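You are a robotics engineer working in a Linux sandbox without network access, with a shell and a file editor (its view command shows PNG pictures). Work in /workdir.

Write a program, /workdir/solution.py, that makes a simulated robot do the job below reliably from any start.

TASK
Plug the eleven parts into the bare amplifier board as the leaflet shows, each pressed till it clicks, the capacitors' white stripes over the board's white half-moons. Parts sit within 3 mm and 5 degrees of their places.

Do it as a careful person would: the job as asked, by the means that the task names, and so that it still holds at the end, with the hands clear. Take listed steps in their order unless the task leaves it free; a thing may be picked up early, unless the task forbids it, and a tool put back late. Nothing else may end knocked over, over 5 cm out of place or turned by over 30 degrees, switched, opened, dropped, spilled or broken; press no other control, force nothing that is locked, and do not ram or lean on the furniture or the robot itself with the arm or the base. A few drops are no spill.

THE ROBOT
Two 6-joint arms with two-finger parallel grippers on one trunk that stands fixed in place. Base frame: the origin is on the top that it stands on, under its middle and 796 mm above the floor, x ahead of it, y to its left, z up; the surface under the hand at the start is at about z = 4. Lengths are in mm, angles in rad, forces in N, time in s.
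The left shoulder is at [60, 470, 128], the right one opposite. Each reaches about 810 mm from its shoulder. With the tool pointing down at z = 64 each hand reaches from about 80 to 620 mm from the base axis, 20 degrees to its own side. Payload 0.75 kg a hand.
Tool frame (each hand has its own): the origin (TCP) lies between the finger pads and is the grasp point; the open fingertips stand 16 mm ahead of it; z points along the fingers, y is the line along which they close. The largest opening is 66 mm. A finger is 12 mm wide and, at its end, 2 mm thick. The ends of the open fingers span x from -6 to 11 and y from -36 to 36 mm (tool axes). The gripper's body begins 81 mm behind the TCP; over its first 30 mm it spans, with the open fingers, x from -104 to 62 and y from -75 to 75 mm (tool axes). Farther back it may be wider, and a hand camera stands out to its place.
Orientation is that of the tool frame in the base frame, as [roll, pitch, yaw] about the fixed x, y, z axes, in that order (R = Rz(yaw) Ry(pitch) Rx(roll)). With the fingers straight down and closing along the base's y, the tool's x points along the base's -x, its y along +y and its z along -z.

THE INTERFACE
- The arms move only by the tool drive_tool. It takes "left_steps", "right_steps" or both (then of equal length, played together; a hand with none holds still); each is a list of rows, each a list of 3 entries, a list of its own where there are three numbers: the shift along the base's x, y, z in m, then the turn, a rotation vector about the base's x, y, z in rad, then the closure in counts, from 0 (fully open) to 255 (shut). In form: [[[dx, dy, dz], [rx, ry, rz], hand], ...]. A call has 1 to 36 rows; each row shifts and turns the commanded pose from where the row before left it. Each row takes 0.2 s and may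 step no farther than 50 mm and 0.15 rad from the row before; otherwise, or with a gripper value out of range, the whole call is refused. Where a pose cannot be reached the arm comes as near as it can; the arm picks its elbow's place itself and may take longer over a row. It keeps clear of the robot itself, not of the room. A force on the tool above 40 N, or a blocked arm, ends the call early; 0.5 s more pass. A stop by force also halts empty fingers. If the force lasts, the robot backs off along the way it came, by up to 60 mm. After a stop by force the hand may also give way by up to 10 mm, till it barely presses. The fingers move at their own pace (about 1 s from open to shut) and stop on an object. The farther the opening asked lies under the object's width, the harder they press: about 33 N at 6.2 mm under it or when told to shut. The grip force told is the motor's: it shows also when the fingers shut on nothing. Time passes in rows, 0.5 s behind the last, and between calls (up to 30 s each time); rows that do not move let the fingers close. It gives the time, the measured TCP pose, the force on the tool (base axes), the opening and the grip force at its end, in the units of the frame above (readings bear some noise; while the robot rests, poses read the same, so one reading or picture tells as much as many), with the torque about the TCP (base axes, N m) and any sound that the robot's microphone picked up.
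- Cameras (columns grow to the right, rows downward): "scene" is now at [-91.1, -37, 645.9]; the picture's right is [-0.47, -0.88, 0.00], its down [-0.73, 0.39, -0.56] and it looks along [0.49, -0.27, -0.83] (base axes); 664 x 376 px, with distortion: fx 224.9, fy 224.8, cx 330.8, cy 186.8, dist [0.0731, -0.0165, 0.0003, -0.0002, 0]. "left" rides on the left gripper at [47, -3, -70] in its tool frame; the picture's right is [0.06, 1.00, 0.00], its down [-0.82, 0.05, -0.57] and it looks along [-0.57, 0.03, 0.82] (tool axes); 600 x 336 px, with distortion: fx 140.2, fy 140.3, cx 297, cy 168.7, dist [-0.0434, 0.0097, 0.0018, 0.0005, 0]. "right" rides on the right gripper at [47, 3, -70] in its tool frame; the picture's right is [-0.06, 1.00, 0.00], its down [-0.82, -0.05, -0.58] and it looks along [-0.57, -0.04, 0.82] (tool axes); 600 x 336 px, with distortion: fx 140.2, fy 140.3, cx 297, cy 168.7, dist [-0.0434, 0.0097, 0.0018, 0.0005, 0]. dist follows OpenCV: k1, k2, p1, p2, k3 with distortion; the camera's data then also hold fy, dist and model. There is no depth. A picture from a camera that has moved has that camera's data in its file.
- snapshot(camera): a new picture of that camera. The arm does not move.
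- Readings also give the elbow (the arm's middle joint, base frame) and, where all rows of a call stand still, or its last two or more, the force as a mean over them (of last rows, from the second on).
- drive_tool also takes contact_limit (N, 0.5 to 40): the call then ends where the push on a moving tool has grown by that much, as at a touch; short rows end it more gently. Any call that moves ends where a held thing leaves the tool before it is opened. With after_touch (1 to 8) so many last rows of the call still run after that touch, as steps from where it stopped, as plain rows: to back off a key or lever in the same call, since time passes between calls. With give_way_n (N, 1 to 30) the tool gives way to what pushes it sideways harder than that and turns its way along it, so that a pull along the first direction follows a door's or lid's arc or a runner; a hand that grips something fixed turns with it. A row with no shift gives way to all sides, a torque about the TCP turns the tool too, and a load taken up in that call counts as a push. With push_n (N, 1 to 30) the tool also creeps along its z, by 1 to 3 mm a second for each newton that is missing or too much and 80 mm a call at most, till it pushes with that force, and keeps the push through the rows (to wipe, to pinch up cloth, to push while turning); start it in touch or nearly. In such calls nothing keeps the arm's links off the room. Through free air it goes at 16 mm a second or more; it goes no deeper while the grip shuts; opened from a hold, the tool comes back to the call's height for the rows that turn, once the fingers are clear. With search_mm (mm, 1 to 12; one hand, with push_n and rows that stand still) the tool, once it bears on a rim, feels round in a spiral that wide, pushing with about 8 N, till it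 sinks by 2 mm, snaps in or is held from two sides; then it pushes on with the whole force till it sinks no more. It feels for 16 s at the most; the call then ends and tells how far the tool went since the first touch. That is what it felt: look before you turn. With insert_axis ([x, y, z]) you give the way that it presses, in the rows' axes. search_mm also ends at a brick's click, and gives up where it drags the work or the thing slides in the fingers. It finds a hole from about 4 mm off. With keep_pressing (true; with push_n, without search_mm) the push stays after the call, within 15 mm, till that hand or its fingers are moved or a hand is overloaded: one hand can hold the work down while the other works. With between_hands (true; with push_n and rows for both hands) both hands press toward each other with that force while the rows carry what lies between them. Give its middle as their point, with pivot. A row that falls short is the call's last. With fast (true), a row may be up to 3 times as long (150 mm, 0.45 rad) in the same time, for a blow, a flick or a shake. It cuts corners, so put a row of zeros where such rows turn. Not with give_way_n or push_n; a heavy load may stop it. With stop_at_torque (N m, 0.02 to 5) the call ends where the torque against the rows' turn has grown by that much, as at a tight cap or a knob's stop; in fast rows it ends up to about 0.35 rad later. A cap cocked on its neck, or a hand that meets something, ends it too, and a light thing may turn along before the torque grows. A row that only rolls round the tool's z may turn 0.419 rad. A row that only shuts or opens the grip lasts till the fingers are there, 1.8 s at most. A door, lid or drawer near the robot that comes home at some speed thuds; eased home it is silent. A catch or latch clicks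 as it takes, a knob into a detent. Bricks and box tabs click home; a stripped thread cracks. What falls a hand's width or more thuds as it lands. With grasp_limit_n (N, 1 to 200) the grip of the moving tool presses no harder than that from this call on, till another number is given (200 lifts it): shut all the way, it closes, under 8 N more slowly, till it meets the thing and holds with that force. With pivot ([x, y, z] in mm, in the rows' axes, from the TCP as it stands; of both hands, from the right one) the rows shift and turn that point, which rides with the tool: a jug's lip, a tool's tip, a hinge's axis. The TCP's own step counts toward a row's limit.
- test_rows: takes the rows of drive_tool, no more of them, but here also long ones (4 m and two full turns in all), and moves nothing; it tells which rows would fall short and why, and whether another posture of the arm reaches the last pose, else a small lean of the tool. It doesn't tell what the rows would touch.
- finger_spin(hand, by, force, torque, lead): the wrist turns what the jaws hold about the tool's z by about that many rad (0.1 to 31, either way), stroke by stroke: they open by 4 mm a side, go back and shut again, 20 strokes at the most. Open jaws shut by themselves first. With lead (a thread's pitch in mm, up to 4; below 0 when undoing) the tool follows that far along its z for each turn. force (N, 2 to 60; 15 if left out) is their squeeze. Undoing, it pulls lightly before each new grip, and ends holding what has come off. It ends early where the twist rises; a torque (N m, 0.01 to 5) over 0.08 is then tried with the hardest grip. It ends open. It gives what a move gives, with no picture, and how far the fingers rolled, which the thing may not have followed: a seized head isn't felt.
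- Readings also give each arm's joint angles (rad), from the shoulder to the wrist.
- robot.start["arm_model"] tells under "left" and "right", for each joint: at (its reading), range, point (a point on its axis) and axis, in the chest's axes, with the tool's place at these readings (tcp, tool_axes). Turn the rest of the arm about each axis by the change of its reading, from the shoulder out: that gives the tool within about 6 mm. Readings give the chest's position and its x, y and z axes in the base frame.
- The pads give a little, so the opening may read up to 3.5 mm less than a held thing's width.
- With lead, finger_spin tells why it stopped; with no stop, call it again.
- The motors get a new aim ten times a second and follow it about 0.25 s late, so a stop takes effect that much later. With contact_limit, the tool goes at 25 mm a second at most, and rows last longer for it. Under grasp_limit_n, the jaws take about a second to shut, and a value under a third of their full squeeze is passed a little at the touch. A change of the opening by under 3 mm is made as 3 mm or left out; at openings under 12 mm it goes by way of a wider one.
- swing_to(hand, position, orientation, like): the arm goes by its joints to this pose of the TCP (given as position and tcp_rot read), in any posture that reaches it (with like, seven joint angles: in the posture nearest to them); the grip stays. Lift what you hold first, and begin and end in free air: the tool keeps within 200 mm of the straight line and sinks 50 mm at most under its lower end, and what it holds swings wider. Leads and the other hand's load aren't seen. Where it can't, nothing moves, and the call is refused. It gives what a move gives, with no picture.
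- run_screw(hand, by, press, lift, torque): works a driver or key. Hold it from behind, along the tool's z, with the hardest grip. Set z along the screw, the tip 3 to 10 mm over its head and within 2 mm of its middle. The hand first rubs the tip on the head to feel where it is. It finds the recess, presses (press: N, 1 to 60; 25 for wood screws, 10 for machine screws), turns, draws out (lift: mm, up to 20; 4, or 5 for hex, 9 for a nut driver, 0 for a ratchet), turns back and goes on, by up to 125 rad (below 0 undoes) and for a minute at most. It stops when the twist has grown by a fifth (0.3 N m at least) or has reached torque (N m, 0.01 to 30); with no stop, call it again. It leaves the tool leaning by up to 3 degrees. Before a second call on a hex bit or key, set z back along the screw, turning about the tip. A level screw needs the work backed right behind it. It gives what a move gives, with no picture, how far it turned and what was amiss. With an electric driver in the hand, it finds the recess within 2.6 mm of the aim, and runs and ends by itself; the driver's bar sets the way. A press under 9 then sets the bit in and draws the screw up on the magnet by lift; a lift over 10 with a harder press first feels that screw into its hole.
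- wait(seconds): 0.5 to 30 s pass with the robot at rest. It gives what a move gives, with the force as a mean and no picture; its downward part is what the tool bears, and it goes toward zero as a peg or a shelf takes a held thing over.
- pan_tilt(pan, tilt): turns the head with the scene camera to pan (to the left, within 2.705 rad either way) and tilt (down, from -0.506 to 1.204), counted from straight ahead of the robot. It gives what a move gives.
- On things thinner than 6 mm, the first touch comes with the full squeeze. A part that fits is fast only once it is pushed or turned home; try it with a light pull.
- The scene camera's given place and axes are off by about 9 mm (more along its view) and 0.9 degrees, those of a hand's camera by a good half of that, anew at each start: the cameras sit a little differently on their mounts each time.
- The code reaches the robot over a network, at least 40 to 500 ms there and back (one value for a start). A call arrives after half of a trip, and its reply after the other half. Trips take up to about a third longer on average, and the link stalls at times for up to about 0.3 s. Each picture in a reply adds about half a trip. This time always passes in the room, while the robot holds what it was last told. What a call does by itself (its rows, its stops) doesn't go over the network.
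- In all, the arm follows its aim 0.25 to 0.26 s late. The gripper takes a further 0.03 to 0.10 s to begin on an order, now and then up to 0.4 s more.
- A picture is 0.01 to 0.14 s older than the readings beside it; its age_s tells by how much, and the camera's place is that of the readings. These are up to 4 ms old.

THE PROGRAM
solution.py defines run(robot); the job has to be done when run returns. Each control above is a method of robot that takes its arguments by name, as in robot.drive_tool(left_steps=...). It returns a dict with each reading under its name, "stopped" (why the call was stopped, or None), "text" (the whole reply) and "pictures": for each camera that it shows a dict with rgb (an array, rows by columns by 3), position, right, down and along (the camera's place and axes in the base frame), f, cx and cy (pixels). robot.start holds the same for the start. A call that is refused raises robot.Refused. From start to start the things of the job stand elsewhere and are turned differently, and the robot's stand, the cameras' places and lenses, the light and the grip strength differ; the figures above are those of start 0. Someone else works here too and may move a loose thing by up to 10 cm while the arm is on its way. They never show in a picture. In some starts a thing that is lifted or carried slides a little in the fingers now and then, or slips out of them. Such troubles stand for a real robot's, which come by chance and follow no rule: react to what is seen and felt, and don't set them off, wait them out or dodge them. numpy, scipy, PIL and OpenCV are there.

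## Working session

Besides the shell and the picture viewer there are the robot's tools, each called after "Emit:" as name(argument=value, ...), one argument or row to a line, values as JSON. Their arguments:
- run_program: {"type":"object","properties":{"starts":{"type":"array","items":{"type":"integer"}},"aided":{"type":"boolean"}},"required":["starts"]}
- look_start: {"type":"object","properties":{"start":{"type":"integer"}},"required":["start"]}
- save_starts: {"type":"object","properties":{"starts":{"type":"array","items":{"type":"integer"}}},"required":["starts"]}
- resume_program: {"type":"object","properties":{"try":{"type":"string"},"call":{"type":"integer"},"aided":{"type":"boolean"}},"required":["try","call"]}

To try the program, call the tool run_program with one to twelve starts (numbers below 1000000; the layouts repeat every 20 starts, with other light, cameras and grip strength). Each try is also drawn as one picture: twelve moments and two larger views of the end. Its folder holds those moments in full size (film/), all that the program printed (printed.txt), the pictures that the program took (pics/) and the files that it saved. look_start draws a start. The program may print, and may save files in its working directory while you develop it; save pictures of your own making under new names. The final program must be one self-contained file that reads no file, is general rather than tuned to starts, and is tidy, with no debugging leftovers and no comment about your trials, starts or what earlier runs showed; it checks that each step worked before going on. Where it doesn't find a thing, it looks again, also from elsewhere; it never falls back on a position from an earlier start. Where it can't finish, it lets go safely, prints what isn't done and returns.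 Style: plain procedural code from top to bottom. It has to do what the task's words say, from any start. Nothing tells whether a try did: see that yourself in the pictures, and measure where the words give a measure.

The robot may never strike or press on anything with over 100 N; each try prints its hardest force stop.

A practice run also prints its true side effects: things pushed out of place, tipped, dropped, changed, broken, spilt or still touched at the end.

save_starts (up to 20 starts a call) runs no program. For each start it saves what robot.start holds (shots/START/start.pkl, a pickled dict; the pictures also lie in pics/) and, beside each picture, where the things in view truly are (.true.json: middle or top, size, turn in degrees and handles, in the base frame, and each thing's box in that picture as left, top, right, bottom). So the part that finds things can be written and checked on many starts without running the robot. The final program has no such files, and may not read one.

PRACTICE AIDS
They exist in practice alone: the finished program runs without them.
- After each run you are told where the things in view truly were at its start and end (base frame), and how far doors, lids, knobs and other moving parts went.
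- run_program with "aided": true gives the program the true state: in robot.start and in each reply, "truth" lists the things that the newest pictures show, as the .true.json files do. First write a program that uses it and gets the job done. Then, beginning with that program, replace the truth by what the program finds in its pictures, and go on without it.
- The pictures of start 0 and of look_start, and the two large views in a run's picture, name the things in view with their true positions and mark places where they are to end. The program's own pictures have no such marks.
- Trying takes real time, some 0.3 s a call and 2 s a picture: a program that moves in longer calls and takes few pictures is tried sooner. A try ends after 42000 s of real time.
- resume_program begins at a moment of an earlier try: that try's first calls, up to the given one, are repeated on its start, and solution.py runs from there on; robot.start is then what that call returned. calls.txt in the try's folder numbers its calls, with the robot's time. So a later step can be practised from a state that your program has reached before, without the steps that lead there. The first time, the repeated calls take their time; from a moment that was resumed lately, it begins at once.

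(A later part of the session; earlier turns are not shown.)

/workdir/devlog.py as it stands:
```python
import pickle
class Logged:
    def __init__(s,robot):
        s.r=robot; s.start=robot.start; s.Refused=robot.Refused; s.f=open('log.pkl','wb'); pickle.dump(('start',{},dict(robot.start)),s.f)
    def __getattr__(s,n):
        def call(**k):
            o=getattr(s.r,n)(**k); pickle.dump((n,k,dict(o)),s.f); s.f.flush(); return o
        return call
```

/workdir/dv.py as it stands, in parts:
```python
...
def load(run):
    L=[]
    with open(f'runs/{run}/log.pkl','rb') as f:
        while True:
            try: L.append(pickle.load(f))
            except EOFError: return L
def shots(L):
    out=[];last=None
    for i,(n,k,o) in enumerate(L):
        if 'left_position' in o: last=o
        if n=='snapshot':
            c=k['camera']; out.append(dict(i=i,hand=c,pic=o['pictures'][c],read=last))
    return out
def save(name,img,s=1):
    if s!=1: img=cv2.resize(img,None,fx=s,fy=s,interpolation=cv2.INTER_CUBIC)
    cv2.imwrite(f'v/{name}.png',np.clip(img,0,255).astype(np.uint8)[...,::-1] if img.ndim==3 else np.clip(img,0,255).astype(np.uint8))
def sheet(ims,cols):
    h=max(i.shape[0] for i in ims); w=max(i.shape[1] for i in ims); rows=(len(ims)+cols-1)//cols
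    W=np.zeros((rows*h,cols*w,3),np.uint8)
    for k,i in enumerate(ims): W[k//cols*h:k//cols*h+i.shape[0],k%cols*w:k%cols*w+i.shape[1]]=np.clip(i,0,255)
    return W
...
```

```bash
mkdir -p /workdir/src && cd /workdir
cat > src/10_base.py <<'E'
"""Plugs the eleven parts into the amplifier board, in the order of the leaflet.

Lengths are in mm, poses are 4x4 matrices, and the world frame is the robot's base frame.
"""
import heapq
import itertools

import cv2
import numpy as np
from scipy.ndimage import map_coordinates
from scipy.spatial.transform import Rotation

HANDS = ('left', 'right')
ARM = {'left': {}, 'right': {}}
WORLD = {}


# ---------------------------------------------------------------- geometry

def pose(position=(0, 0, 0), turn=(0, 0, 0)):
    """The pose with this position and rotation vector."""
    matrix = np.eye(4)
    matrix[:3, :3] = cv2.Rodrigues(np.array(turn, float))[0]
    matrix[:3, 3] = position
    return matrix


def shift(x=0.0, y=0.0, z=0.0):
    matrix = np.eye(4)
    matrix[:3, 3] = x, y, z
    return matrix


def turn(axis, degrees):
    return pose(turn=np.eye(3)['xyz'.index(axis)] * np.radians(degrees))


def inverse(matrix):
    result = np.eye(4)
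    result[:3, :3] = matrix[:3, :3].T
    result[:3, 3] = -matrix[:3, :3].T @ matrix[:3, 3]
    return result


def twist(matrix):
    """Position and rotation vector of a pose."""
    return np.r_[matrix[:3, 3], Rotation.from_matrix(matrix[:3, :3]).as_rotvec()]


def nudge(values):
    return pose(values[:3], values[3:6])


def apply(matrix, points):
    return np.asarray(points, float) @ matrix[:3, :3].T + matrix[:3, 3]


def blend(first, second, share):
    """The pose this share of the way from the first to the second."""
    return first @ nudge(twist(inverse(first) @ second) * share)


def heading(matrix):
    return np.degrees(np.arctan2(matrix[1, 0], matrix[0, 0]))


def corners(xs, ys, zs):
    return np.array(list(itertools.product(xs, ys, zs)), float)


def fit(residuals, start, rounds):
    """Gauss-Newton on unknowns that are scaled to about one."""
    values = np.array(start, float)
    for _ in range(rounds):
        misfit = residuals(values)
        slopes = np.array([residuals(values + step) - misfit for step in np.eye(len(values)) * 1e-3]).T * 1e3
        weights = 1 / np.sqrt(1 + (misfit / 3) ** 2)
        values -= np.linalg.lstsq(slopes * weights[:, None], misfit * weights, rcond=None)[0]
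    return values


# ---------------------------------------------------------------- the arms' kinematics

SIDE = {'left': 1, 'right': -1}
DOWN = turn('y', 180)
JOINT_AXES = (2, 1, 1, 2, 1, 2)
LINKS = np.array([[0, 0, 0], [0, 0, 0], [59.55, 0, 300], [0, 0, 200], [0, 0, 100], [0, 0, 95]])
TOOL_LENGTH = 104.7
JOINT_LOW = np.array([-2.9, -1.7, 0.42, -2.9, 0.2, -2.9])
JOINT_HIGH = np.array([2.9, 1.15, 2.9, 2.9, 2.12, 2.9])
JOINT_PLAY = np.array([2.5, 14, 9, 3.5, 3.5, 4]) / 1000
# Expected size of an arm's errors: joint zeros, shoulder pose, finger pose, and sag of the two wrist joints.
ARM_ERRORS = np.r_[[0.025] * 6, [2.0] * 3, [0.005] * 3, [0.7] * 3, [0.005] * 3, [0.004] * 2]


def shoulder(hand):
    return shift(60, 470 * SIDE[hand], 128)


def forward(hand, joints):
    """The tool's pose as the motors read it."""
    matrix = shoulder(hand)
    for link, axis, angle in zip(LINKS, JOINT_AXES, joints):
        step = shift(*link)
        a, b = (axis + 1) % 3, (axis + 2) % 3
        step[a, a] = step[b, b] = np.cos(angle)
        step[b, a] = np.sin(angle)
        step[a, b] = -step[b, a]
        matrix = matrix @ step
    return matrix @ shift(z=TOOL_LENGTH)


def backward(hand, poses):
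    """The joint angles (elbow up) for one pose or an array of poses; NaN out of reach."""
    wrist = poses[..., :3, 3] - (LINKS[5, 2] + TOOL_LENGTH) * poses[..., :3, 2] - shoulder(hand)[:3, 3]
    upper, lower = np.linalg.norm(LINKS[2]), LINKS[3, 2] + LINKS[4, 2]
    kink = np.arctan2(LINKS[2, 0], LINKS[2, 2])
    span = np.linalg.norm(wrist, axis=-1)
    span = np.where((span < upper + lower) & (span > 50), span, np.nan)
    waist = np.arctan2(wrist[..., 1], wrist[..., 0])
    lift = np.arccos(wrist[..., 2] / span) - np.arccos((upper**2 + span**2 - lower**2) / (2 * upper * span)) - kink
    elbow = np.arccos((span**2 - upper**2 - lower**2) / (2 * upper * lower)) + kink
    cw, sw, cp, sp = np.cos(waist), np.sin(waist), np.cos(lift + elbow), np.sin(lift + elbow)
    forearm = np.stack([np.stack([cw * cp, sw * cp, -sp], -1), np.stack([-sw, cw, 0 * sw], -1),
                        np.stack([cw * sp, sw * sp, cp], -1)], -2)
    m = forearm @ poses[..., :3, :3]
    return np.stack([waist, lift, elbow, np.arctan2(m[..., 1, 2], m[..., 0, 2]),
                     np.arccos(np.clip(m[..., 2, 2], -1, 1)), np.arctan2(m[..., 2, 1], -m[..., 2, 0])], -1)


def sag(joints, errors):
    """How far the joints truly stand from their readings."""
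    pitch, roll, bend = joints[..., 1] + joints[..., 2], joints[..., 3], joints[..., 4]
    result = np.zeros(joints.shape) + errors[:6]
    result[..., 3] -= errors[18] * np.sin(pitch) * np.sin(roll) * np.sin(bend)
    result[..., 4] += errors[19] * (np.sin(pitch) * np.cos(roll) * np.cos(bend) + np.cos(pitch) * np.sin(bend))
    return result


def mounting(hand, errors):
    return shoulder(hand) @ nudge(errors[6:12]) @ inverse(shoulder(hand))


def tool_pose(hand, joints=None, errors=None):
    """Where the fingers truly are."""
    joints = ARM[hand]['joints'] if joints is None else joints
    errors = ARM[hand]['errors'] if errors is None else errors
    return mounting(hand, errors) @ forward(hand, joints + sag(joints, errors)) @ nudge(errors[12:18])


def joints_for(hand, poses):
    """The readings at which the fingers truly have these poses."""
    errors = ARM[hand]['errors']
    joints = backward(hand, inverse(mounting(hand, errors)) @ poses @ inverse(nudge(errors[12:18])))
    return joints - sag(joints, errors)


def reachable(joints, margin=0.0):
    return np.all((joints > JOINT_LOW + margin) & (joints < JOINT_HIGH - margin), axis=-1)


# ---------------------------------------------------------------- the gripper's shape

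TIP = np.array([3.4, 0, 16])
WIDEST = 66.0
# Sections through one finger: z, x from and to, and y from and to (counted from half the opening).
FINGER = np.array([[16, -1.4, 8.2, 0, 2.1], [-22, -15.4, 16.1, 4, 18.3], [-45, -24, 26, 6.3, 29], [-60, -30, 27, 7, 33]])
# Boxes round the rail, the mount on the far side, the camera and the wrist.
GRIPPER_BOXES = (((-32, 32), (-77, 77), (-110, -78)), ((-106, -30), (-27, 27), (-135, -100)),
                 ((34, 65), (-16, 16), (-94, -63)), ((-40, 40), (-42, 42), (-230, -110)))


def finger_section(section, opening, side):
    z, x0, x1, y0, y1 = section
    return corners((x0, x1), (side * (opening / 2 + y0), side * (opening / 2 + y1)), [z])


def finger_points(opening):
    """Points on the surface of both fingers."""
    points = []
    for z in (16, 13, 10, 6, 1, -5, -13, -22, -33, -45, -60):
        x0, x1, y0, y1 = (np.interp(-z, -FINGER[:, 0], FINGER[:, k]) for k in range(1, 5))
        ys = opening / 2 + np.array([y0, y1])
        points.append(corners(np.linspace(x0, x1, 3 if z > 0 else 4), np.r_[ys, -ys], [z]))
    return np.concatenate(points)


def body_points():
    grids = [[np.linspace(low, high, 2 + int((high - low) / step)) for (low, high), step in zip(box, (20, 20, 70))]
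             for box in GRIPPER_BOXES]
    return np.concatenate([corners(*grid) for grid in grids])


BODY_POINTS = body_points()
E
cat > src/20_move.py <<'E'


# ---------------------------------------------------------------- moving

def read(reply):
    """Takes over the readings of a reply."""
    for hand in HANDS:
        matrix = pose(reply[hand + '_position'], Rotation.from_euler('xyz', reply[hand + '_tcp_rot']).as_rotvec())
        ARM[hand].update(joints=backward(hand, matrix), opening=reply[hand + '_opening'],
                         force=np.array(reply.get(hand + '_mean force', reply[hand + '_force'])))
    return reply


def drive(hand, aims, speed=40.0, rest=0, **options):
    """Sends the motors' aim through these joint angles, at so many mm a row, and rests for some rows."""
    arm = ARM[hand]
    rows, last = [], forward(hand, arm['aim'])
    for aim in aims:
        change = aim - arm['aim']
        length = np.linalg.norm(forward(hand, aim)[:3, 3] - last[:3, 3])
        count = int(max(length / speed, np.linalg.norm(change) / min(0.12, speed / 200))) + 1
        while True:
            poses = [last] + [forward(hand, arm['aim'] + change * (k + 1) / count) for k in range(count)]
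            steps = [(b[:3, 3] - a[:3, 3], twist(b @ inverse(a))[3:]) for a, b in zip(poses, poses[1:])]
            if all(np.linalg.norm(move) < 49 and np.linalg.norm(spin) < 0.147 for move, spin in steps):
                break
            count += 1
        rows += [[(move / 1000).tolist(), spin.tolist(), arm['closure']] for move, spin in steps]
        arm['aim'], last = aim, poses[-1]
    rows += [[[0, 0, 0], [0, 0, 0], arm['closure']]] * rest
    for first in range(0, len(rows), 36):
        reply = read(WORLD['robot'].drive_tool(**{hand + '_steps': rows[first:first + 36]}, **options))
        if reply['stopped']:
            arm['aim'] = arm['joints'].copy()
            arm['lead'] = np.zeros(6)
            break
    return reply


def follow(hand, path, speed=40.0, rest=1, **options):
    """Takes the joints through a path. The aim runs ahead of each joint by the play that its friction leaves."""
    arm = ARM[hand]
    aims, last, moved = [], arm['joints'], np.zeros(6, bool)
    for joints in path:
        change = joints - last
        moving = np.abs(change) > 0.0004
        lead = np.where(moving, np.sign(change) * JOINT_PLAY, arm['lead'])
        if np.abs(lead - arm['lead']).max() > 0.01 and speed < 30:
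            aims.append(last + lead + arm['bias'])
        aims.append(joints + lead + arm['bias'])
        arm['lead'], last = lead, joints
        moved = np.abs(change) > 0.02 if len(path) == 1 else moved | (np.abs(change) > 0.02)
    reply = drive(hand, aims, speed, rest, **options)
    if not reply['stopped']:
        arm['bias'] = arm['bias'] + np.clip(last - arm['joints'], -0.03, 0.03) * np.where(moved, 0.7, 0.4)
    return reply


def line(hand, goal, start=None):
    """Joint angles along the straight way to a pose."""
    start = tool_pose(hand) if start is None else start
    step = twist(inverse(start) @ goal)
    count = int(max(np.linalg.norm(step[:3]) / 20, np.linalg.norm(step[3:]) / 0.1)) + 1
    return joints_for(hand, np.array([blend(start, goal, (k + 1) / count) for k in range(count)]))


def set_opening(hand, opening, **options):
    ARM[hand]['closure'] = int(round(np.clip(255 * (1 - opening / WIDEST), 0, 255)))
    return drive(hand, [], rest=1, **options)


# ---------------------------------------------------------------- keeping clear

CELL = 1.5
MAP_ORIGIN = np.array([0.0, -660.0])
MAP_SHAPE = (440, 880)


def cells(points):
    return (np.asarray(points)[..., :2] - MAP_ORIGIN) / CELL


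def raise_map(heights, points):
    """Enters a convex thing into a height map."""
    outline = cv2.convexHull(np.round(cells(points)[:, ::-1] * 16).astype(np.int32))
    mask = cv2.fillConvexPoly(np.zeros(MAP_SHAPE, np.uint8), outline, 1, shift=4) > 0
    heights[mask] = np.maximum(heights[mask], points[:, 2].max())


def headroom(heights, poses, points):
    """The least height of the points over the map, for one pose or an array of poses."""
    world = (poses[..., :3, :3] @ points.T + poses[..., :3, 3:]).astype(np.float32)
    rows = np.clip((world[..., 0, :] - MAP_ORIGIN[0]) / CELL + 0.5, 0, MAP_SHAPE[0] - 1).astype(int)
    columns = np.clip((world[..., 1, :] - MAP_ORIGIN[1]) / CELL + 0.5, 0, MAP_SHAPE[1] - 1).astype(int)
    return (world[..., 2, :] - heights[rows, columns]).min(-1)


def widened(heights, margin):
    size = 2 * int(round(margin / CELL)) + 1
    return cv2.dilate(heights, cv2.getStructuringElement(cv2.MORPH_ELLIPSE, (size, size)))


def hand_points(hand):
    """Points on the gripper and on what it holds."""
    points = [finger_points(ARM[hand]['opening']), BODY_POINTS]
    part = ARM[hand]['held']
    if part is not None:
        points.append(apply(part['in hand'], part['shape']['hull']))
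    return np.concatenate(points)


def route(hand, goal):
    """A path of joint angles to a pose that keeps well above everything, or None."""
    heights, points = widened(height_map(), 10), hand_points(hand)
    start, best = tool_pose(hand), None
    for rise, back in ((0, 0), (25, 0), (50, 0), (80, 0), (50, 50), (80, 50), (80, 110), (130, 110)):
        level = min(start[2, 3], goal[2, 3]) + rise
        raised = [shift(-back, 0, max(0, level - end[2, 3])) @ end for end in (start, goal)]
        stops = [joints_for(hand, end) for end in raised]
        if not reachable(np.array(stops)).all():
            continue
        count = int(np.abs(stops[1] - stops[0]).max() / 0.04) + 2
        between = np.array([tool_pose(hand, joints) for joints in np.linspace(*stops, count)])
        room = headroom(heights, between, points).min()
        path = list(line(hand, raised[0])) if np.abs(raised[0] - start).max() > 1 else []
        path += [stops[1]] + (list(line(hand, goal, raised[1])) if np.abs(raised[1] - goal).max() > 1 else [])
        if np.isfinite(path).all() and (best is None or room > best[0]):
            best = room, path
            if room > 12:
                break
    return best[1] if best is not None and best[0] > 4 else None


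def travel(hand, goal, speed=40.0):
    """Goes to a pose through free air; tells whether it got there."""
    path = route(hand, goal)
    return path is not None and not follow(hand, path, speed, rest=2)['stopped']


def park(hand):
    return travel(hand, shift(210, 350 * SIDE[hand], 230) @ DOWN)
E
cat > src/30_see.py <<'E'


# ---------------------------------------------------------------- cameras

CAMERA_MOUNTS = {'left': pose((47.5, -3.1, -70.7), (-0.4899, -0.4615, 1.4593)),
                 'right': pose((47.5, 2.5, -69.2), (-0.4687, -0.4981, 1.5741))}
MOUNT_ERRORS = np.array([3.5, 3.5, 6, 0.008, 0.008, 0.008])


def project(view, points, camera=None):
    """The pixels (column, row) at which a view shows points."""
    camera = view['camera'] if camera is None else camera
    local = (points - camera[:3, 3]) @ camera[:3, :3]
    depth = np.maximum(local[..., 2], 1e-3)
    x, y = local[..., 0] / depth, local[..., 1] / depth
    k1, k2, p1, p2, k3 = view['dist']
    r2 = np.minimum(x * x + y * y, 9 if view['hand'] else 3.5)
    scale = 1 + r2 * (k1 + r2 * (k2 + r2 * k3))
    return np.stack([view['f'] * (x * scale + 2 * p1 * x * y + p2 * (r2 + 2 * x * x)) + view['cx'],
                     view['fy'] * (y * scale + p1 * (r2 + 2 * y * y) + 2 * p2 * x * y) + view['cy']], -1)


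def pixel_rays(view):
    """The direction that each pixel of a hand's camera looks in, in the camera's axes."""
    arm = ARM[view['hand']]
    if 'rays' not in arm:
        rows, columns = np.indices(view['rgb'].shape[:2])
        lens = np.array([[view['f'], 0, view['cx']], [0, view['fy'], view['cy']], [0, 0, 1]])
        flat = cv2.undistortPointsIter(np.stack([columns, rows], -1).reshape(-1, 1, 2).astype(float), lens,
                                       np.array(view['dist']), None, None, (cv2.TERM_CRITERIA_COUNT, 40, 0))
        arm['rays'] = np.dstack([flat.reshape(*rows.shape, 2), np.ones(rows.shape)]).astype(np.float32)
    return arm['rays']


def cover(view, points, camera=None):
    """The pixels that a convex thing covers."""
    camera = view['camera'] if camera is None else camera
    mask = np.zeros(view['rgb'].shape[:2], np.uint8)
    local = apply(inverse(camera), points)
    if local[:, 2].min() > 3:
        ring = points[cv2.convexHull((local[:, :2] / local[:, 2:]).astype(np.float32), returnPoints=False)[:, 0]]
        outline = np.concatenate([np.linspace(a, b, 8) for a, b in zip(ring, np.roll(ring, -1, 0))])
        cv2.fillPoly(mask, [np.round(np.clip(project(view, outline, camera), -2000, 2000) * 8).astype(np.int32)], 1, shift=3)
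    return mask > 0


def grown(mask, pixels):
    return cv2.dilate(mask.astype(np.uint8), cv2.getStructuringElement(cv2.MORPH_ELLIPSE, (2 * pixels + 1,) * 2)) > 0


def unhidden(view):
    """The pixels of a hand's picture that its own gripper leaves free."""
    hidden = pixel_rays(view)[..., 1] > 0.97
    for side in (1, -1):
        sections = [finger_section(section, view['opening'], side) for section in FINGER]
        for near, far in zip(sections, sections[1:]):
            hidden = hidden | cover(view, np.r_[near, far], ARM[view['hand']]['eye'])
        tip = project(view, sections[1][0], ARM[view['hand']]['eye']).astype(int)
        hidden[tip[1]:, slice(tip[0] + 25, None) if side > 0 else slice(0, max(tip[0] - 25, 0))] = True
    return ~grown(hidden, 2)


def place_view(view):
    """Works out where a hand's picture was taken from, by the present calibration."""
    view['tool'] = tool_pose(view['hand'], view['joints'])
    view['camera'] = view['tool'] @ ARM[view['hand']]['eye']
    view['free'] = unhidden(view)
    return view


def look(name):
    """Takes a picture with a hand's camera or the scene camera."""
    picture = WORLD['robot'].snapshot(camera=name)['pictures'][name]
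    view = {key: picture[key] for key in ('rgb', 'f', 'fy', 'cx', 'cy', 'dist')}
    if name in HANDS:
        return place_view(dict(view, hand=name, joints=ARM[name]['joints'].copy(), opening=ARM[name]['opening']))
    axes = Rotation.from_matrix(np.c_[picture['right'], picture['down'], picture['along']])
    return dict(view, hand=None, camera=pose(picture['position'], axes.as_rotvec()),
                free=np.ones(picture['rgb'].shape[:2], bool))


def sample(view, points, image=None):
    """The colours at a grid of points, and which of these points the view shows."""
    pixels = project(view, points).astype(np.float32)
    colours = cv2.remap(view['rgb'] if image is None else image, pixels[..., 0], pixels[..., 1], cv2.INTER_LINEAR)
    shown = cv2.remap(view['free'].astype(np.uint8), pixels[..., 0], pixels[..., 1], cv2.INTER_NEAREST) > 0
    return colours.astype(np.float32), shown


def plane(frame, xs, ys):
    """A grid of points in the x-y plane of a frame."""
    return apply(frame, corners(xs, ys, [0])).reshape(len(xs), len(ys), 3)


def aimed(hand, point, distance, attitude):
    """The tool's pose with this attitude from which its camera looks straight at a point."""
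    sight = apply(attitude @ ARM[hand]['eye'], [0, 0, distance]) - attitude[:3, 3]
    result = attitude.copy()
    result[:3, 3] = point - sight
    return result


# ---------------------------------------------------------------- where each camera sits on its hand

FINGER_EDGES = (((-22, 5.8, -40), (-2.2, 0.3, 13.8), 20), ((0.5, 0.1, 16), (6.3, 0.1, 16), 5),
                ((8.6, 2.9, 14.2), (14.9, 15.9, -16.4), 14))


def find_edges(image, pixels, normals, reach):
    """Moves pixels along their normals onto the step from dark to bright; tells where the step is clean."""
    offsets = np.arange(-reach - 4, reach + 4.01, 0.25)
    probes = pixels[:, None] + normals[:, None] * offsets[:, None]
    levels = map_coordinates(image, [probes[..., 1], probes[..., 0]], order=1, mode='nearest')
    steepest = ((levels[:, 8:] - levels[:, :-8]) * (levels[:, :-8] < 110))[:, 12:-12].argmax(1) + 16
    steps = np.take_along_axis(levels, steepest[:, None] + np.arange(-12, 13), 1)
    dark, bright = steps[:, :3].mean(1), steps[:, -3:].mean(1)
    found = offsets[steepest] + 3.125 - (steps - dark[:, None]).sum(1) / np.maximum(bright - dark, 1) / 4
    return pixels + normals * found[:, None], (bright - dark > 60) & (np.diff(steps).min(1) > -2.5)


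def calibrate_eye(hand, views):
    """Finds the camera's pose on the hand from the outline of the fingers; tells whether they were seen well."""
    values = np.zeros(6)
    points = np.concatenate([np.linspace(a, b, count) for a, b, count in FINGER_EDGES])
    along = np.concatenate([np.tile(np.subtract(b, a), (count, 1)) for a, b, count in FINGER_EDGES])

    def eye(unknowns):
        return CAMERA_MOUNTS[hand] @ nudge(unknowns * MOUNT_ERRORS)

    def residuals(unknowns):
        return np.concatenate([((project(view, edge, eye(unknowns)) - pixels) * normals).sum(1) / 0.15
                               for view, edge, pixels, normals in found] + [unknowns])

    for reach in (24, 16, 8, 4, 2):
        found = []
        for view, side in itertools.product(views, (1, -1)):
            edge = (points + [0, view['opening'] / 2, 0]) * [1, side, 1]
            pixels = project(view, edge, eye(values))
            tangents = project(view, edge + along * [1, side, 1] * 1e-3, eye(values)) - pixels
            normals = side * tangents[:, ::-1] * [1, -1] / np.linalg.norm(tangents, axis=1)[:, None]
            pixels, clean = find_edges(view['rgb'].max(2).astype(np.float32), pixels, normals, reach)
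            found.append((view, edge[clean], pixels[clean], normals[clean]))
        values = fit(residuals, values, 6)
    ARM[hand]['eye'] = eye(values)
    return np.sum(np.abs(residuals(values)) < 2.5) > 70


# ---------------------------------------------------------------- the board

# The board's frame lies in the middle of its top, with x toward the leaflet and y to the left.
BOARD_TOP = 21.0
BOARD_SIZE = (55, 84)
# Kind of part, the middle of its place, the distance of its two holes, and the printed outline's size along x and y.
SITES = (('terminal', -36, -20, 15, 14.7, 26.8), ('terminal', -36, -64, 15, 14.7, 26.8),
         ('relay', -36, 62, 13, 18.2, 21.7), ('relay', -36, 22, 13, 18.2, 21.7),
         ('film capacitor', 0, 10, 17.5, 14.7, 26), ('choke', 0, 58, 8, 19.7, 19.7),
         ('blue capacitor', 0, -46, 7, 19.8, 19.8),
         ('cooler', 36, -66, 11, 24.9, 19.8), ('transformer', 36, 58, 20, 27, 33),
         ('tall capacitor', 36, 10, 10, 24.8, 24.8), ('tall capacitor', 36, -28, 10, 24.8, 24.8))
STRIPED = ('blue capacitor', 'tall capacitor')
PRINT_CELL = 0.2


def board_print():
    """How white each spot of the board is, from -60 to 60 in x and from -90 to 90 in y."""
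    xs, ys = np.meshgrid(np.arange(-60, 60.01, PRINT_CELL), np.arange(-90, 90.01, PRINT_CELL), indexing='ij')
    white = np.zeros(xs.shape)

    def inside(distance):
        return np.clip(0.5 - distance / PRINT_CELL, 0, 1)

    for kind, x, y, spacing, depth, width in SITES:
        dx, dy = xs - x, ys - y
        rim = np.hypot(dx, dy) - width / 2 if depth == width else np.maximum(abs(dx) - depth / 2, abs(dy) - width / 2)
        white = np.maximum(white, inside(abs(rim) - 0.35))
        if kind in STRIPED:
            white = np.maximum(white, inside(np.maximum(rim, dy)))
        for radius, level in ((2.9, 0.6), (1.6, -0.15)):
            white += (level - white) * inside(np.hypot(dx, abs(dy) - spacing / 2) - radius)
    return cv2.GaussianBlur(white.astype(np.float32), (0, 0), 1.2)


BOARD_PRINT = board_print()


def greenness(colours):
    red, green, blue = np.moveaxis(colours, -1, 0)
    return np.clip((green - np.maximum(red, 0.85 * blue)) / (green + 10) * 8 - 1, -1, 1)


def spot_board(view, guess, reach, angles, scales, step):
    """The board's pose near a guess, from its green face; also the picture's scale and the match, up to 1."""
    xs, ys = np.arange(-reach - 70, reach + 70.1, step), np.arange(-reach - 100, reach + 100.1, step)
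    colours, shown = sample(view, plane(guess, xs, ys))
    seen = (greenness(colours) * shown).astype(np.float32)
    white = cv2.GaussianBlur(BOARD_PRINT, (0, 0), step / PRINT_CELL / 2)
    best = -1e9, guess, 1.0
    for angle, scale in itertools.product(angles, scales):
        grid = plane(turn('z', -angle), np.arange(-70, 70.1, step), np.arange(-100, 100.1, step)) / scale
        face = 1 - 3 * map_coordinates(white, [(grid[..., 0] + 60) / PRINT_CELL, (grid[..., 1] + 90) / PRINT_CELL], order=1)
        beyond = np.maximum(abs(grid[..., 0]) - BOARD_SIZE[0], abs(grid[..., 1]) - BOARD_SIZE[1])
        model = np.where(beyond < 0, np.maximum(face, -1), -1.0 * (beyond < 10)).astype(np.float32)
        scores = cv2.matchTemplate(seen, model, cv2.TM_CCORR) / np.sqrt(np.abs(model).sum() * 23000 / step**2)
        _, score, _, (column, row) = cv2.minMaxLoc(scores)
        if score > best[0]:
            best = score, guess @ shift(row * step - reach, column * step - reach) @ turn('z', angle), scale
    return best[1], best[2], best[0]


def align_board(view, camera, usable, blurs):
    """Refines a camera's pose in the board's frame on the print. Gives the pose and its information, or None."""
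    smooth = cv2.GaussianBlur(view['rgb'].astype(np.float32), (0, 0), 1.0)
    plain = ((smooth[..., 1] > 1.25 * smooth[..., 0]) | (smooth.min(2) > 90)).astype(np.uint8)
    usable = usable & ~grown(cv2.morphologyEx(plain, cv2.MORPH_CLOSE, np.ones((7, 7), np.uint8)) == 0, 2)
    left, top, width, height = cv2.boundingRect((cover(view, corners((-70, 70), (-100, 100), [0]), camera) & usable).astype(np.uint8))
    if width * height < 900:
        return None
    window = np.s_[top:top + height, left:left + width]
    rays, usable, red = pixel_rays(view)[window], usable[window], view['rgb'][window][..., 0].astype(np.float32)
    for blur in blurs:
        directions = rays @ camera[:3, :3].T.astype(np.float32)
        hits = (camera[:3, 3] - directions * camera[2, 3] / np.minimum(directions[..., 2:], -1e-3)).astype(np.float32)
        mask = usable & (abs(hits[..., 0]) < BOARD_SIZE[0] - 2) & (abs(hits[..., 1]) < BOARD_SIZE[1] - 2)
        if mask.sum() < 600:
            return None
        fine = cv2.resize((hits[..., :2] + np.float32([60, 90])) / np.float32(PRINT_CELL), None, fx=3, fy=3)
        model = cv2.remap(BOARD_PRINT, fine[..., 1], fine[..., 0], cv2.INTER_LINEAR)
        model, image = cv2.GaussianBlur(cv2.resize(model, (width, height), interpolation=cv2.INTER_AREA), (0, 0), 0.8), red
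        if blur:
            share = cv2.GaussianBlur(mask.astype(np.float32), (0, 0), blur) + 1e-6
            model, image = (cv2.GaussianBlur(layer * mask, (0, 0), blur) / share for layer in (model, red))
        points, slope = hits[mask].astype(float), np.stack(np.gradient(model)[::-1], -1)[mask]
        pixels = project(view, points, camera)
        terms = [model[mask], np.ones(len(points)), points[:, 0] / 50, points[:, 1] / 80]
        for step in np.diag([0.1] * 3 + [1e-3] * 3):
            terms.append(((pixels - project(view, points, camera @ nudge(step))) * slope).sum(1) / step.max())
        terms, weights = np.array(terms), np.ones(len(points))
        for _ in range(3):
            normal = (terms * weights) @ terms.T + np.diag([1e-6] * 4 + [1e-4] * 3 + [1] * 3)
            solution = np.linalg.solve(normal, (terms * weights) @ image[mask])
            misfit = image[mask] - solution @ terms
            weights = 1 / (1 + (misfit / (4 * np.median(abs(misfit)) + 3)) ** 2)
        camera = camera @ nudge(solution[4:] / max(solution[0], 60))
    if np.corrcoef(model[mask], image[mask])[0, 1] < 0.75:
        return None
    spread = np.linalg.inv(normal)[4:, 4:] * (6 * misfit.std() / solution[0]) ** 2
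    return camera, spread


def board_in_view(view, reach):
    """The camera's pose in the board's frame and its covariance, or None; the board is within reach of where expected."""
    usable = view['free'] & ~parts_mask(view)
    camera = inverse(WORLD['board']) @ view['camera']
    if reach > 4:
        found, scale, _ = spot_board(view, WORLD['board'], reach, (-8, -4, 0, 4, 8), (0.9, 0.95, 1, 1.05, 1.1), 2.0)
        camera = inverse(found) @ view['camera']
        camera[:3, 3] /= scale
    return align_board(view, camera, usable, (4, 3, 2, 2, 1.5, 1, 0.5, 0, 0) if reach > 4 else (2, 1, 0.5, 0, 0))


# ---------------------------------------------------------------- calibrating the arms on the board

# Yaw, pitch and roll of the hands, from straight down, for the pictures of the board.
CALIBRATION_ATTITUDES = {'right': ((0, 15, 0), (0, 5, 25), (-40, 25, 0), (-70, 5, -15), (10, -15, -10), (45, 35, 0),
                                   (90, -15, 0), (100, 20, 20)),
                         'left': ((-50, 0, 0), (-20, 5, -30), (0, 25, -45), (-70, -20, 10), (-90, 15, 0), (-120, 0, 30))}
BOARD_ERRORS = np.array([15, 15, 1.5, 0.04])


def attitude(yaw, pitch=0.0, roll=0.0):
    return turn('z', yaw) @ turn('y', pitch) @ turn('x', roll) @ DOWN


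def solve_arms(sightings, rough):
    """Fits the board's pose and both arms' errors to the pictures of the board."""
    def board(unknowns):
        x, y, z, yaw = unknowns[:4] * BOARD_ERRORS
        return rough @ pose((x, y, z), (0, 0, yaw))

    def errors(unknowns, hand):
        return unknowns[4:].reshape(2, -1)[HANDS.index(hand)] * ARM_ERRORS

    def residuals(unknowns):
        misfits = [unknowns]
        for view, camera, whiten in sightings:
            hand = view['hand']
            expected = tool_pose(hand, view['joints'], errors(unknowns, hand)) @ ARM[hand]['eye']
            misfits.append(whiten @ twist(inverse(board(unknowns) @ camera) @ expected))
        return np.concatenate(misfits)

    values = fit(residuals, np.zeros(4 + 2 * len(ARM_ERRORS)), 4)
    WORLD['board'] = board(values)
    for hand in HANDS:
        ARM[hand]['errors'] = errors(values, hand)
    return residuals(values)


def standpoint(hand, point, attitude_, nearest, room=25.0):
    """The nearest pose with this attitude from which a hand sees a point, or None."""
    heights, points = widened(height_map(), 10), hand_points(hand)
    for distance in np.arange(nearest, nearest + 260, 15):
        goal = aimed(hand, point, distance, attitude_)
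        if reachable(joints_for(hand, goal), 0.05) and headroom(heights, goal, points) > room:
            return goal
    return None


def calibrate_hand(hand, sightings, rough):
    """Calibrates one camera on its fingers and one arm on the board. Gives the pictures, or None."""
    views = []
    for x, y in ((190, 130), (160, 60), (170, 220)):
        if travel(hand, shift(x, y * SIDE[hand], 140) @ attitude(0, 35)):
            for opening in (26, WIDEST):
                set_opening(hand, opening)
                views.append(look(hand))
            if calibrate_eye(hand, views[-2:]):
                break
    else:
        return None
    count = 0
    for angles in CALIBRATION_ATTITUDES[hand]:
        goal = standpoint(hand, WORLD['board'][:3, 3], attitude(*angles), 170 if count else 230)
        if goal is None or not travel(hand, goal):
            continue
        views.append(look(hand))
        found = board_in_view(views[-1], 24 if count else 60)
        if found is not None:
            whiten = np.linalg.cholesky(np.linalg.inv(found[1] + np.diag([0.15] * 3 + [0.0008] * 3) ** 2)).T
            sightings.append((views[-1], found[0], whiten))
            solve_arms(sightings, rough)
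            count += 1
    return views if count >= 3 else None


def find_board():
    """The board's rough pose from the scene camera, or None."""
    for pan, tilt in ((-0.2, 0.95), (0.3, 0.9), (-0.7, 0.9)):
        read(WORLD['robot'].pan_tilt(pan=pan, tilt=tilt))
        view = look('scene')
        found, _, score = spot_board(view, shift(360, 0, BOARD_TOP), 330, range(-30, 31, 3), [1.0], 3.0)
        if score > 0.5:
            return found
    return None
E
cat > exp1.py <<'E'


def parts_mask(view):
    return np.zeros(view['free'].shape, bool)


def height_map():
    h = np.full(MAP_SHAPE, 0, np.float32)
    if 'board' in WORLD:
        grid = plane(inverse(WORLD['board']), np.arange(MAP_SHAPE[0]) * CELL, np.arange(MAP_SHAPE[1]) * CELL + MAP_ORIGIN[1])
        h[grid[..., 0] > -75] = 45
        h = np.maximum(h, np.minimum((grid[..., 0] - 75) * 2, 300)).astype(np.float32)
    return h


def start_up(robot):
    WORLD.update(robot=robot)
    read(robot.start)
    for hand in HANDS:
        ARM[hand].update(errors=np.zeros(len(ARM_ERRORS)), eye=CAMERA_MOUNTS[hand], closure=0, held=None,
                         aim=ARM[hand]['joints'].copy(), lead=np.zeros(6), bias=np.zeros(6))


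def run(robot):
    import time
    robot = Logged(robot)
    start_up(robot)
    for hand in HANDS:
        park(hand)
    rough = WORLD['board'] = find_board()
    print('rough', twist(rough).round(3))
    sightings = []
    for hand in ('right', 'left'):
        t = time.process_time()
        views = calibrate_hand(hand, sightings, rough)
        park(hand)
        print(hand, len(sightings), twist(WORLD['board']).round(3), np.degrees(ARM[hand]['errors'][:6]).round(2), ARM[hand]['bias'].round(4), time.process_time() - t)
    r = solve_arms(sightings, rough)
    print(r[44:].reshape(-1, 6).round(1))
    pickle.dump((ARM, {k: v for k, v in WORLD.items() if k != 'robot'}), open('state.pkl', 'wb'))
E
cat > build.sh <<'E'
#!/bin/bash
# usage: build.sh [extra files]  (dev build)
cd /workdir; cat src/[0-8]*.py devlog.py "$@" > solution.py; python -m pyflakes solution.py 2>/dev/null; python -c "import solution"
E
chmod +x build.sh; ./build.sh exp1.py
cat > t10.py <<'E'
import solution as S, numpy as np, pickle, json, time
from dv import load, shots, save, sheet
np.set_printoptions(precision=3,suppress=True,linewidth=200)
class Fake:
    def __init__(s,st): s.start=st
    def snapshot(s,camera): return {'pictures':{camera:s.cur or s.start['pictures'][camera]}}
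for n in range(20):
    st=pickle.load(open(f'shots/{n}/start.pkl','rb')); r=Fake(st); r.cur=None; S.start_up(r)
    for h in S.HANDS: assert np.abs(S.forward(h,S.ARM[h]['joints'])[:3,3]-st[h+'_position']).max()<1e-6
    t=time.time(); f,_,sc=S.spot_board(S.look('scene'),S.shift(360,0,21),330,range(-30,31,3),[1.0],3.0); print(n,f[:3,3],round(S.heading(f)),round(sc,2),round(time.time()-t,2))
S.WORLD['board']=S.shift(357,-105,21)
for by in (-105,-205):
  S.WORLD['board']=S.shift(357,by,21)
  for h in S.HANDS:
    for a in S.CALIBRATION_ATTITUDES[h]:
        g=S.standpoint(h,S.WORLD['board'][:3,3],S.attitude(*a),170)
        if g is None: print(h,a,None); continue
        p=S.route(h,g); S.ARM[h]['joints']=S.joints_for(h,g); print(h,a,g[:3,3].round(),S.ARM[h]['joints'].round(2),None if p is None else len(p))
S.WORLD['board']=S.shift(357,-105,21)
sh=shots(load('006_start12')); 
def view(s):
    S.read(s['read']); r.cur=s['pic']; return S.look(s['hand'])
for h,ii in (('left',(0,2)),('right',(5,7))):
    print(S.calibrate_eye(h,[view(sh[i]) for i in ii]),S.ARM[h]['eye'][:3,3])
save('a',sheet([(lambda v:(v['rgb']*np.where(v['free'],1,.4)[...,None]+np.where(v['free'],0,1)[...,None]*[60,0,0])[::-1,::-1])(view(sh[i])) for i in (0,2,5,7)],2),1.3)
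sh=shots(load('004_start12')); sg=[]; rough=S.WORLD['board']
for i in (0,3,8,12,16,20,24,25,28,33,40):
    v=view(sh[i]); t=time.time(); f=S.board_in_view(v,60 if i in (0,25) else 24); t1=time.time()-t
    if f is None: print(i,None); continue
    sg.append((v,f[0],np.linalg.cholesky(np.linalg.inv(f[1]+np.diag([.15]*3+[.0008]*3)**2)).T)); res=S.solve_arms(sg,rough)
    print(i,f[0][:3,3],np.sqrt(np.diag(f[1]))*[1,1,1,57,57,57],round(t1,2),round(time.time()-t,2),S.WORLD['board'][:3,3])
print(res[44:].reshape(-1,6).round(1))
E
python t10.py
```

```text
0 [ 357. -114.   21.] 3 0.76 0.08
1 [ 342. -102.   21.] 3 0.82 0.08
2 [ 348. -105.   21.] -3 0.79 0.07
3 [ 366. -210.   21.] -3 0.78 0.07
4 [ 369. -105.   21.] -3 0.68 0.07
5 [372. -96.  21.] -3 0.76 0.08
6 [ 351. -111.   21.] 0 0.85 0.08
7 [ 363. -150.   21.] 3 0.86 0.08
8 [ 360. -207.   21.] 3 0.71 0.08
9 [ 354. -102.   21.] 0 0.84 0.08
10 [ 339. -117.   21.] 0 0.88 0.08
11 [348. -87.  21.] -3 0.83 0.08
12 [372. -93.  21.] -3 0.79 0.07
13 [ 378. -156.   21.] 3 0.68 0.07
14 [381. -99.  21.] 3 0.75 0.08
15 [378. -96.  21.] -3 0.79 0.08
16 [ 360. -105.   21.] 3 0.79 0.08
17 [ 357. -147.   21.] -3 0.84 0.08
18 [ 372. -102.   21.] 3 0.79 0.07
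19 [ 348. -117.   21.] 0 0.89 0.07
left (-50, 0, 0) [287. -31. 163.] [-1.15  0.81  0.52  0.    1.81 -0.27] 1
left (-20, 5, -30) [316. -44. 109.] [-0.95  0.64  1.1  -0.51  1.2  -0.48] 1
left (0, 25, -45) [325. -42. 111.] [-0.85  0.57  1.37 -0.97  1.   -0.56] 1
left (-70, -20, 10) [299. -13.  92.] [-1.17  0.45  1.44  0.2   0.9  -0.07] 4
left (-90, 15, 0) None
left (-120, 0, 30) [346. -11. 110.] [-1.14  0.47  1.4   0.38  0.88  0.77] 1
right (0, 15, 0) [ 327. -102.  101.] [0.86 0.5  1.31 0.2  1.51 0.83] 1
right (0, 5, 25) [ 305. -136.  102.] [0.76 0.12 1.93 0.48 0.9  0.52] 1
right (-40, 25, 0) [347. -92. 106.] [0.74 0.47 1.38 0.44 1.37 1.34] 1
right (-70, 5, -15) [363. -48. 104.] [0.87 0.79 0.79 0.21 1.75 2.1 ] 1
right (10, -15, -10) [ 266. -100.   93.] [ 1.21  0.3   1.66 -0.33  1.22  1.18] 1
right (45, 35, 0) None
right (90, -15, 0) [ 353. -194.   95.] [ 0.65  0.13  1.89  0.25  0.98 -1.04] 1
right (100, 20, 20) [ 382. -125.  101.] [ 0.84  0.85  0.73 -0.05  2.04 -0.86] 1
left (-50, 0, 0) None
left (-20, 5, -30) [ 289. -104.  167.] [-1.05  0.85  0.52 -0.45  1.48 -0.75] 1
left (0, 25, -45) [ 325. -142.  111.] [-0.97  0.91  0.75 -0.82  1.08 -0.9 ] 1
left (-70, -20, 10) [ 299. -113.   92.] [-1.24  0.83  0.77  0.19  1.2  -0.09] 4
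left (-90, 15, 0) None
left (-120, 0, 30) [ 346. -111.  110.] [-1.21  0.87  0.68  0.35  1.2   0.82] 1
right (0, 15, 0) [ 327. -202.  101.] [0.7  0.27 1.67 0.17 1.41 0.66] 1
right (0, 5, 25) [ 305. -236.  102.] [ 0.52 -0.06  2.15  0.52  0.96  0.26] 1
right (-40, 25, 0) [ 347. -192.  106.] [0.57 0.28 1.68 0.43 1.34 1.13] 1
right (-70, 5, -15) [ 363. -148.  104.] [0.74 0.48 1.33 0.18 1.55 1.92] 1
right (10, -15, -10) [ 266. -200.   93.] [ 1.1   0.03  2.04 -0.36  1.08  1.12] 1
right (45, 35, 0) [ 354. -203.  122.] [ 0.75  0.59  1.17 -0.02  1.99 -0.04] 1
right (90, -15, 0) [ 353. -294.   95.] [ 0.4  -0.02  2.08  0.29  0.99 -1.32] 1
right (100, 20, 20) [ 382. -225.  101.] [ 0.7   0.54  1.29 -0.11  1.79 -0.98] 1
True [ 47.066  -1.366 -69.029]
True [ 51.988  -1.5   -77.406]
0 [-59.3    -5.469 254.176] [4.191 3.89  1.229 0.862 0.815 0.389] 0.2 0.23 [ 355.564 -102.075   21.166]
3 [-54.161  28.683 122.739] [0.332 0.407 0.149 0.168 0.126 0.069] 0.23 0.29 [354.762 -99.496  21.368]
8 [-119.62    -4.586  127.866] [0.792 0.561 0.245 0.184 0.226 0.138] 0.17 0.26 [ 355.606 -100.143   21.45 ]
12 [-16.444 -53.745 153.95 ] [0.946 0.685 0.353 0.246 0.278 0.212] 0.21 0.32 [355.593 -99.931  21.509]
16 [-79.626 118.556 162.694] [0.621 1.162 1.089 0.336 0.267 0.134] 0.17 0.3 [ 355.898 -100.869   21.577]
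20 [-125.691  136.317  167.236] [1.334 1.519 0.976 0.328 0.299 0.249] 0.15 0.33 [ 356.019 -100.692   21.61 ]
24 [-159.777   -3.604  149.316] [1.572 1.204 0.901 0.331 0.394 0.155] 0.14 0.35 [ 356.632 -100.364   21.593]
25 [-71.511 160.304 248.367] [1.663 2.432 2.207 0.407 0.425 0.276] 0.17 0.38 [ 358.598 -102.469   21.622]
28 [-51.293 119.709 137.093] [0.19  0.369 0.418 0.11  0.101 0.068] 0.24 0.5 [ 357.564 -101.894   22.322]
33 [-20.457 144.688 156.839] [0.904 0.983 1.089 0.373 0.316 0.192] 0.16 0.43 [ 357.124 -101.608   22.298]
40 None
[[-0.6 -0.6 -0.9 -0.3 -0.4  0.2]
 [ 0.1  0.3  0.3 -0.4  0.3 -0.2]
 [ 1.   0.1 -0.2  0.7 -0.1 -1. ]
 [-0.1  0.1  0.2 -0.3 -0.5  0.4]
 [-0.2 -0.1  0.3 -0.6  0.9 -0.5]
 [ 0.4  0.3  0.3  0.1  0.2 -0.6]
 [-0.9 -0.4 -0.6 -0.1 -0.1  0.3]
 [-0.8 -0.1  0.7  0.   0.   0. ]
 [ 0.4 -0.1 -0.1  0.   0.5  0.7]
 [ 0.1 -0.  -0.1 -0.2  0.2 -0. ]]
```

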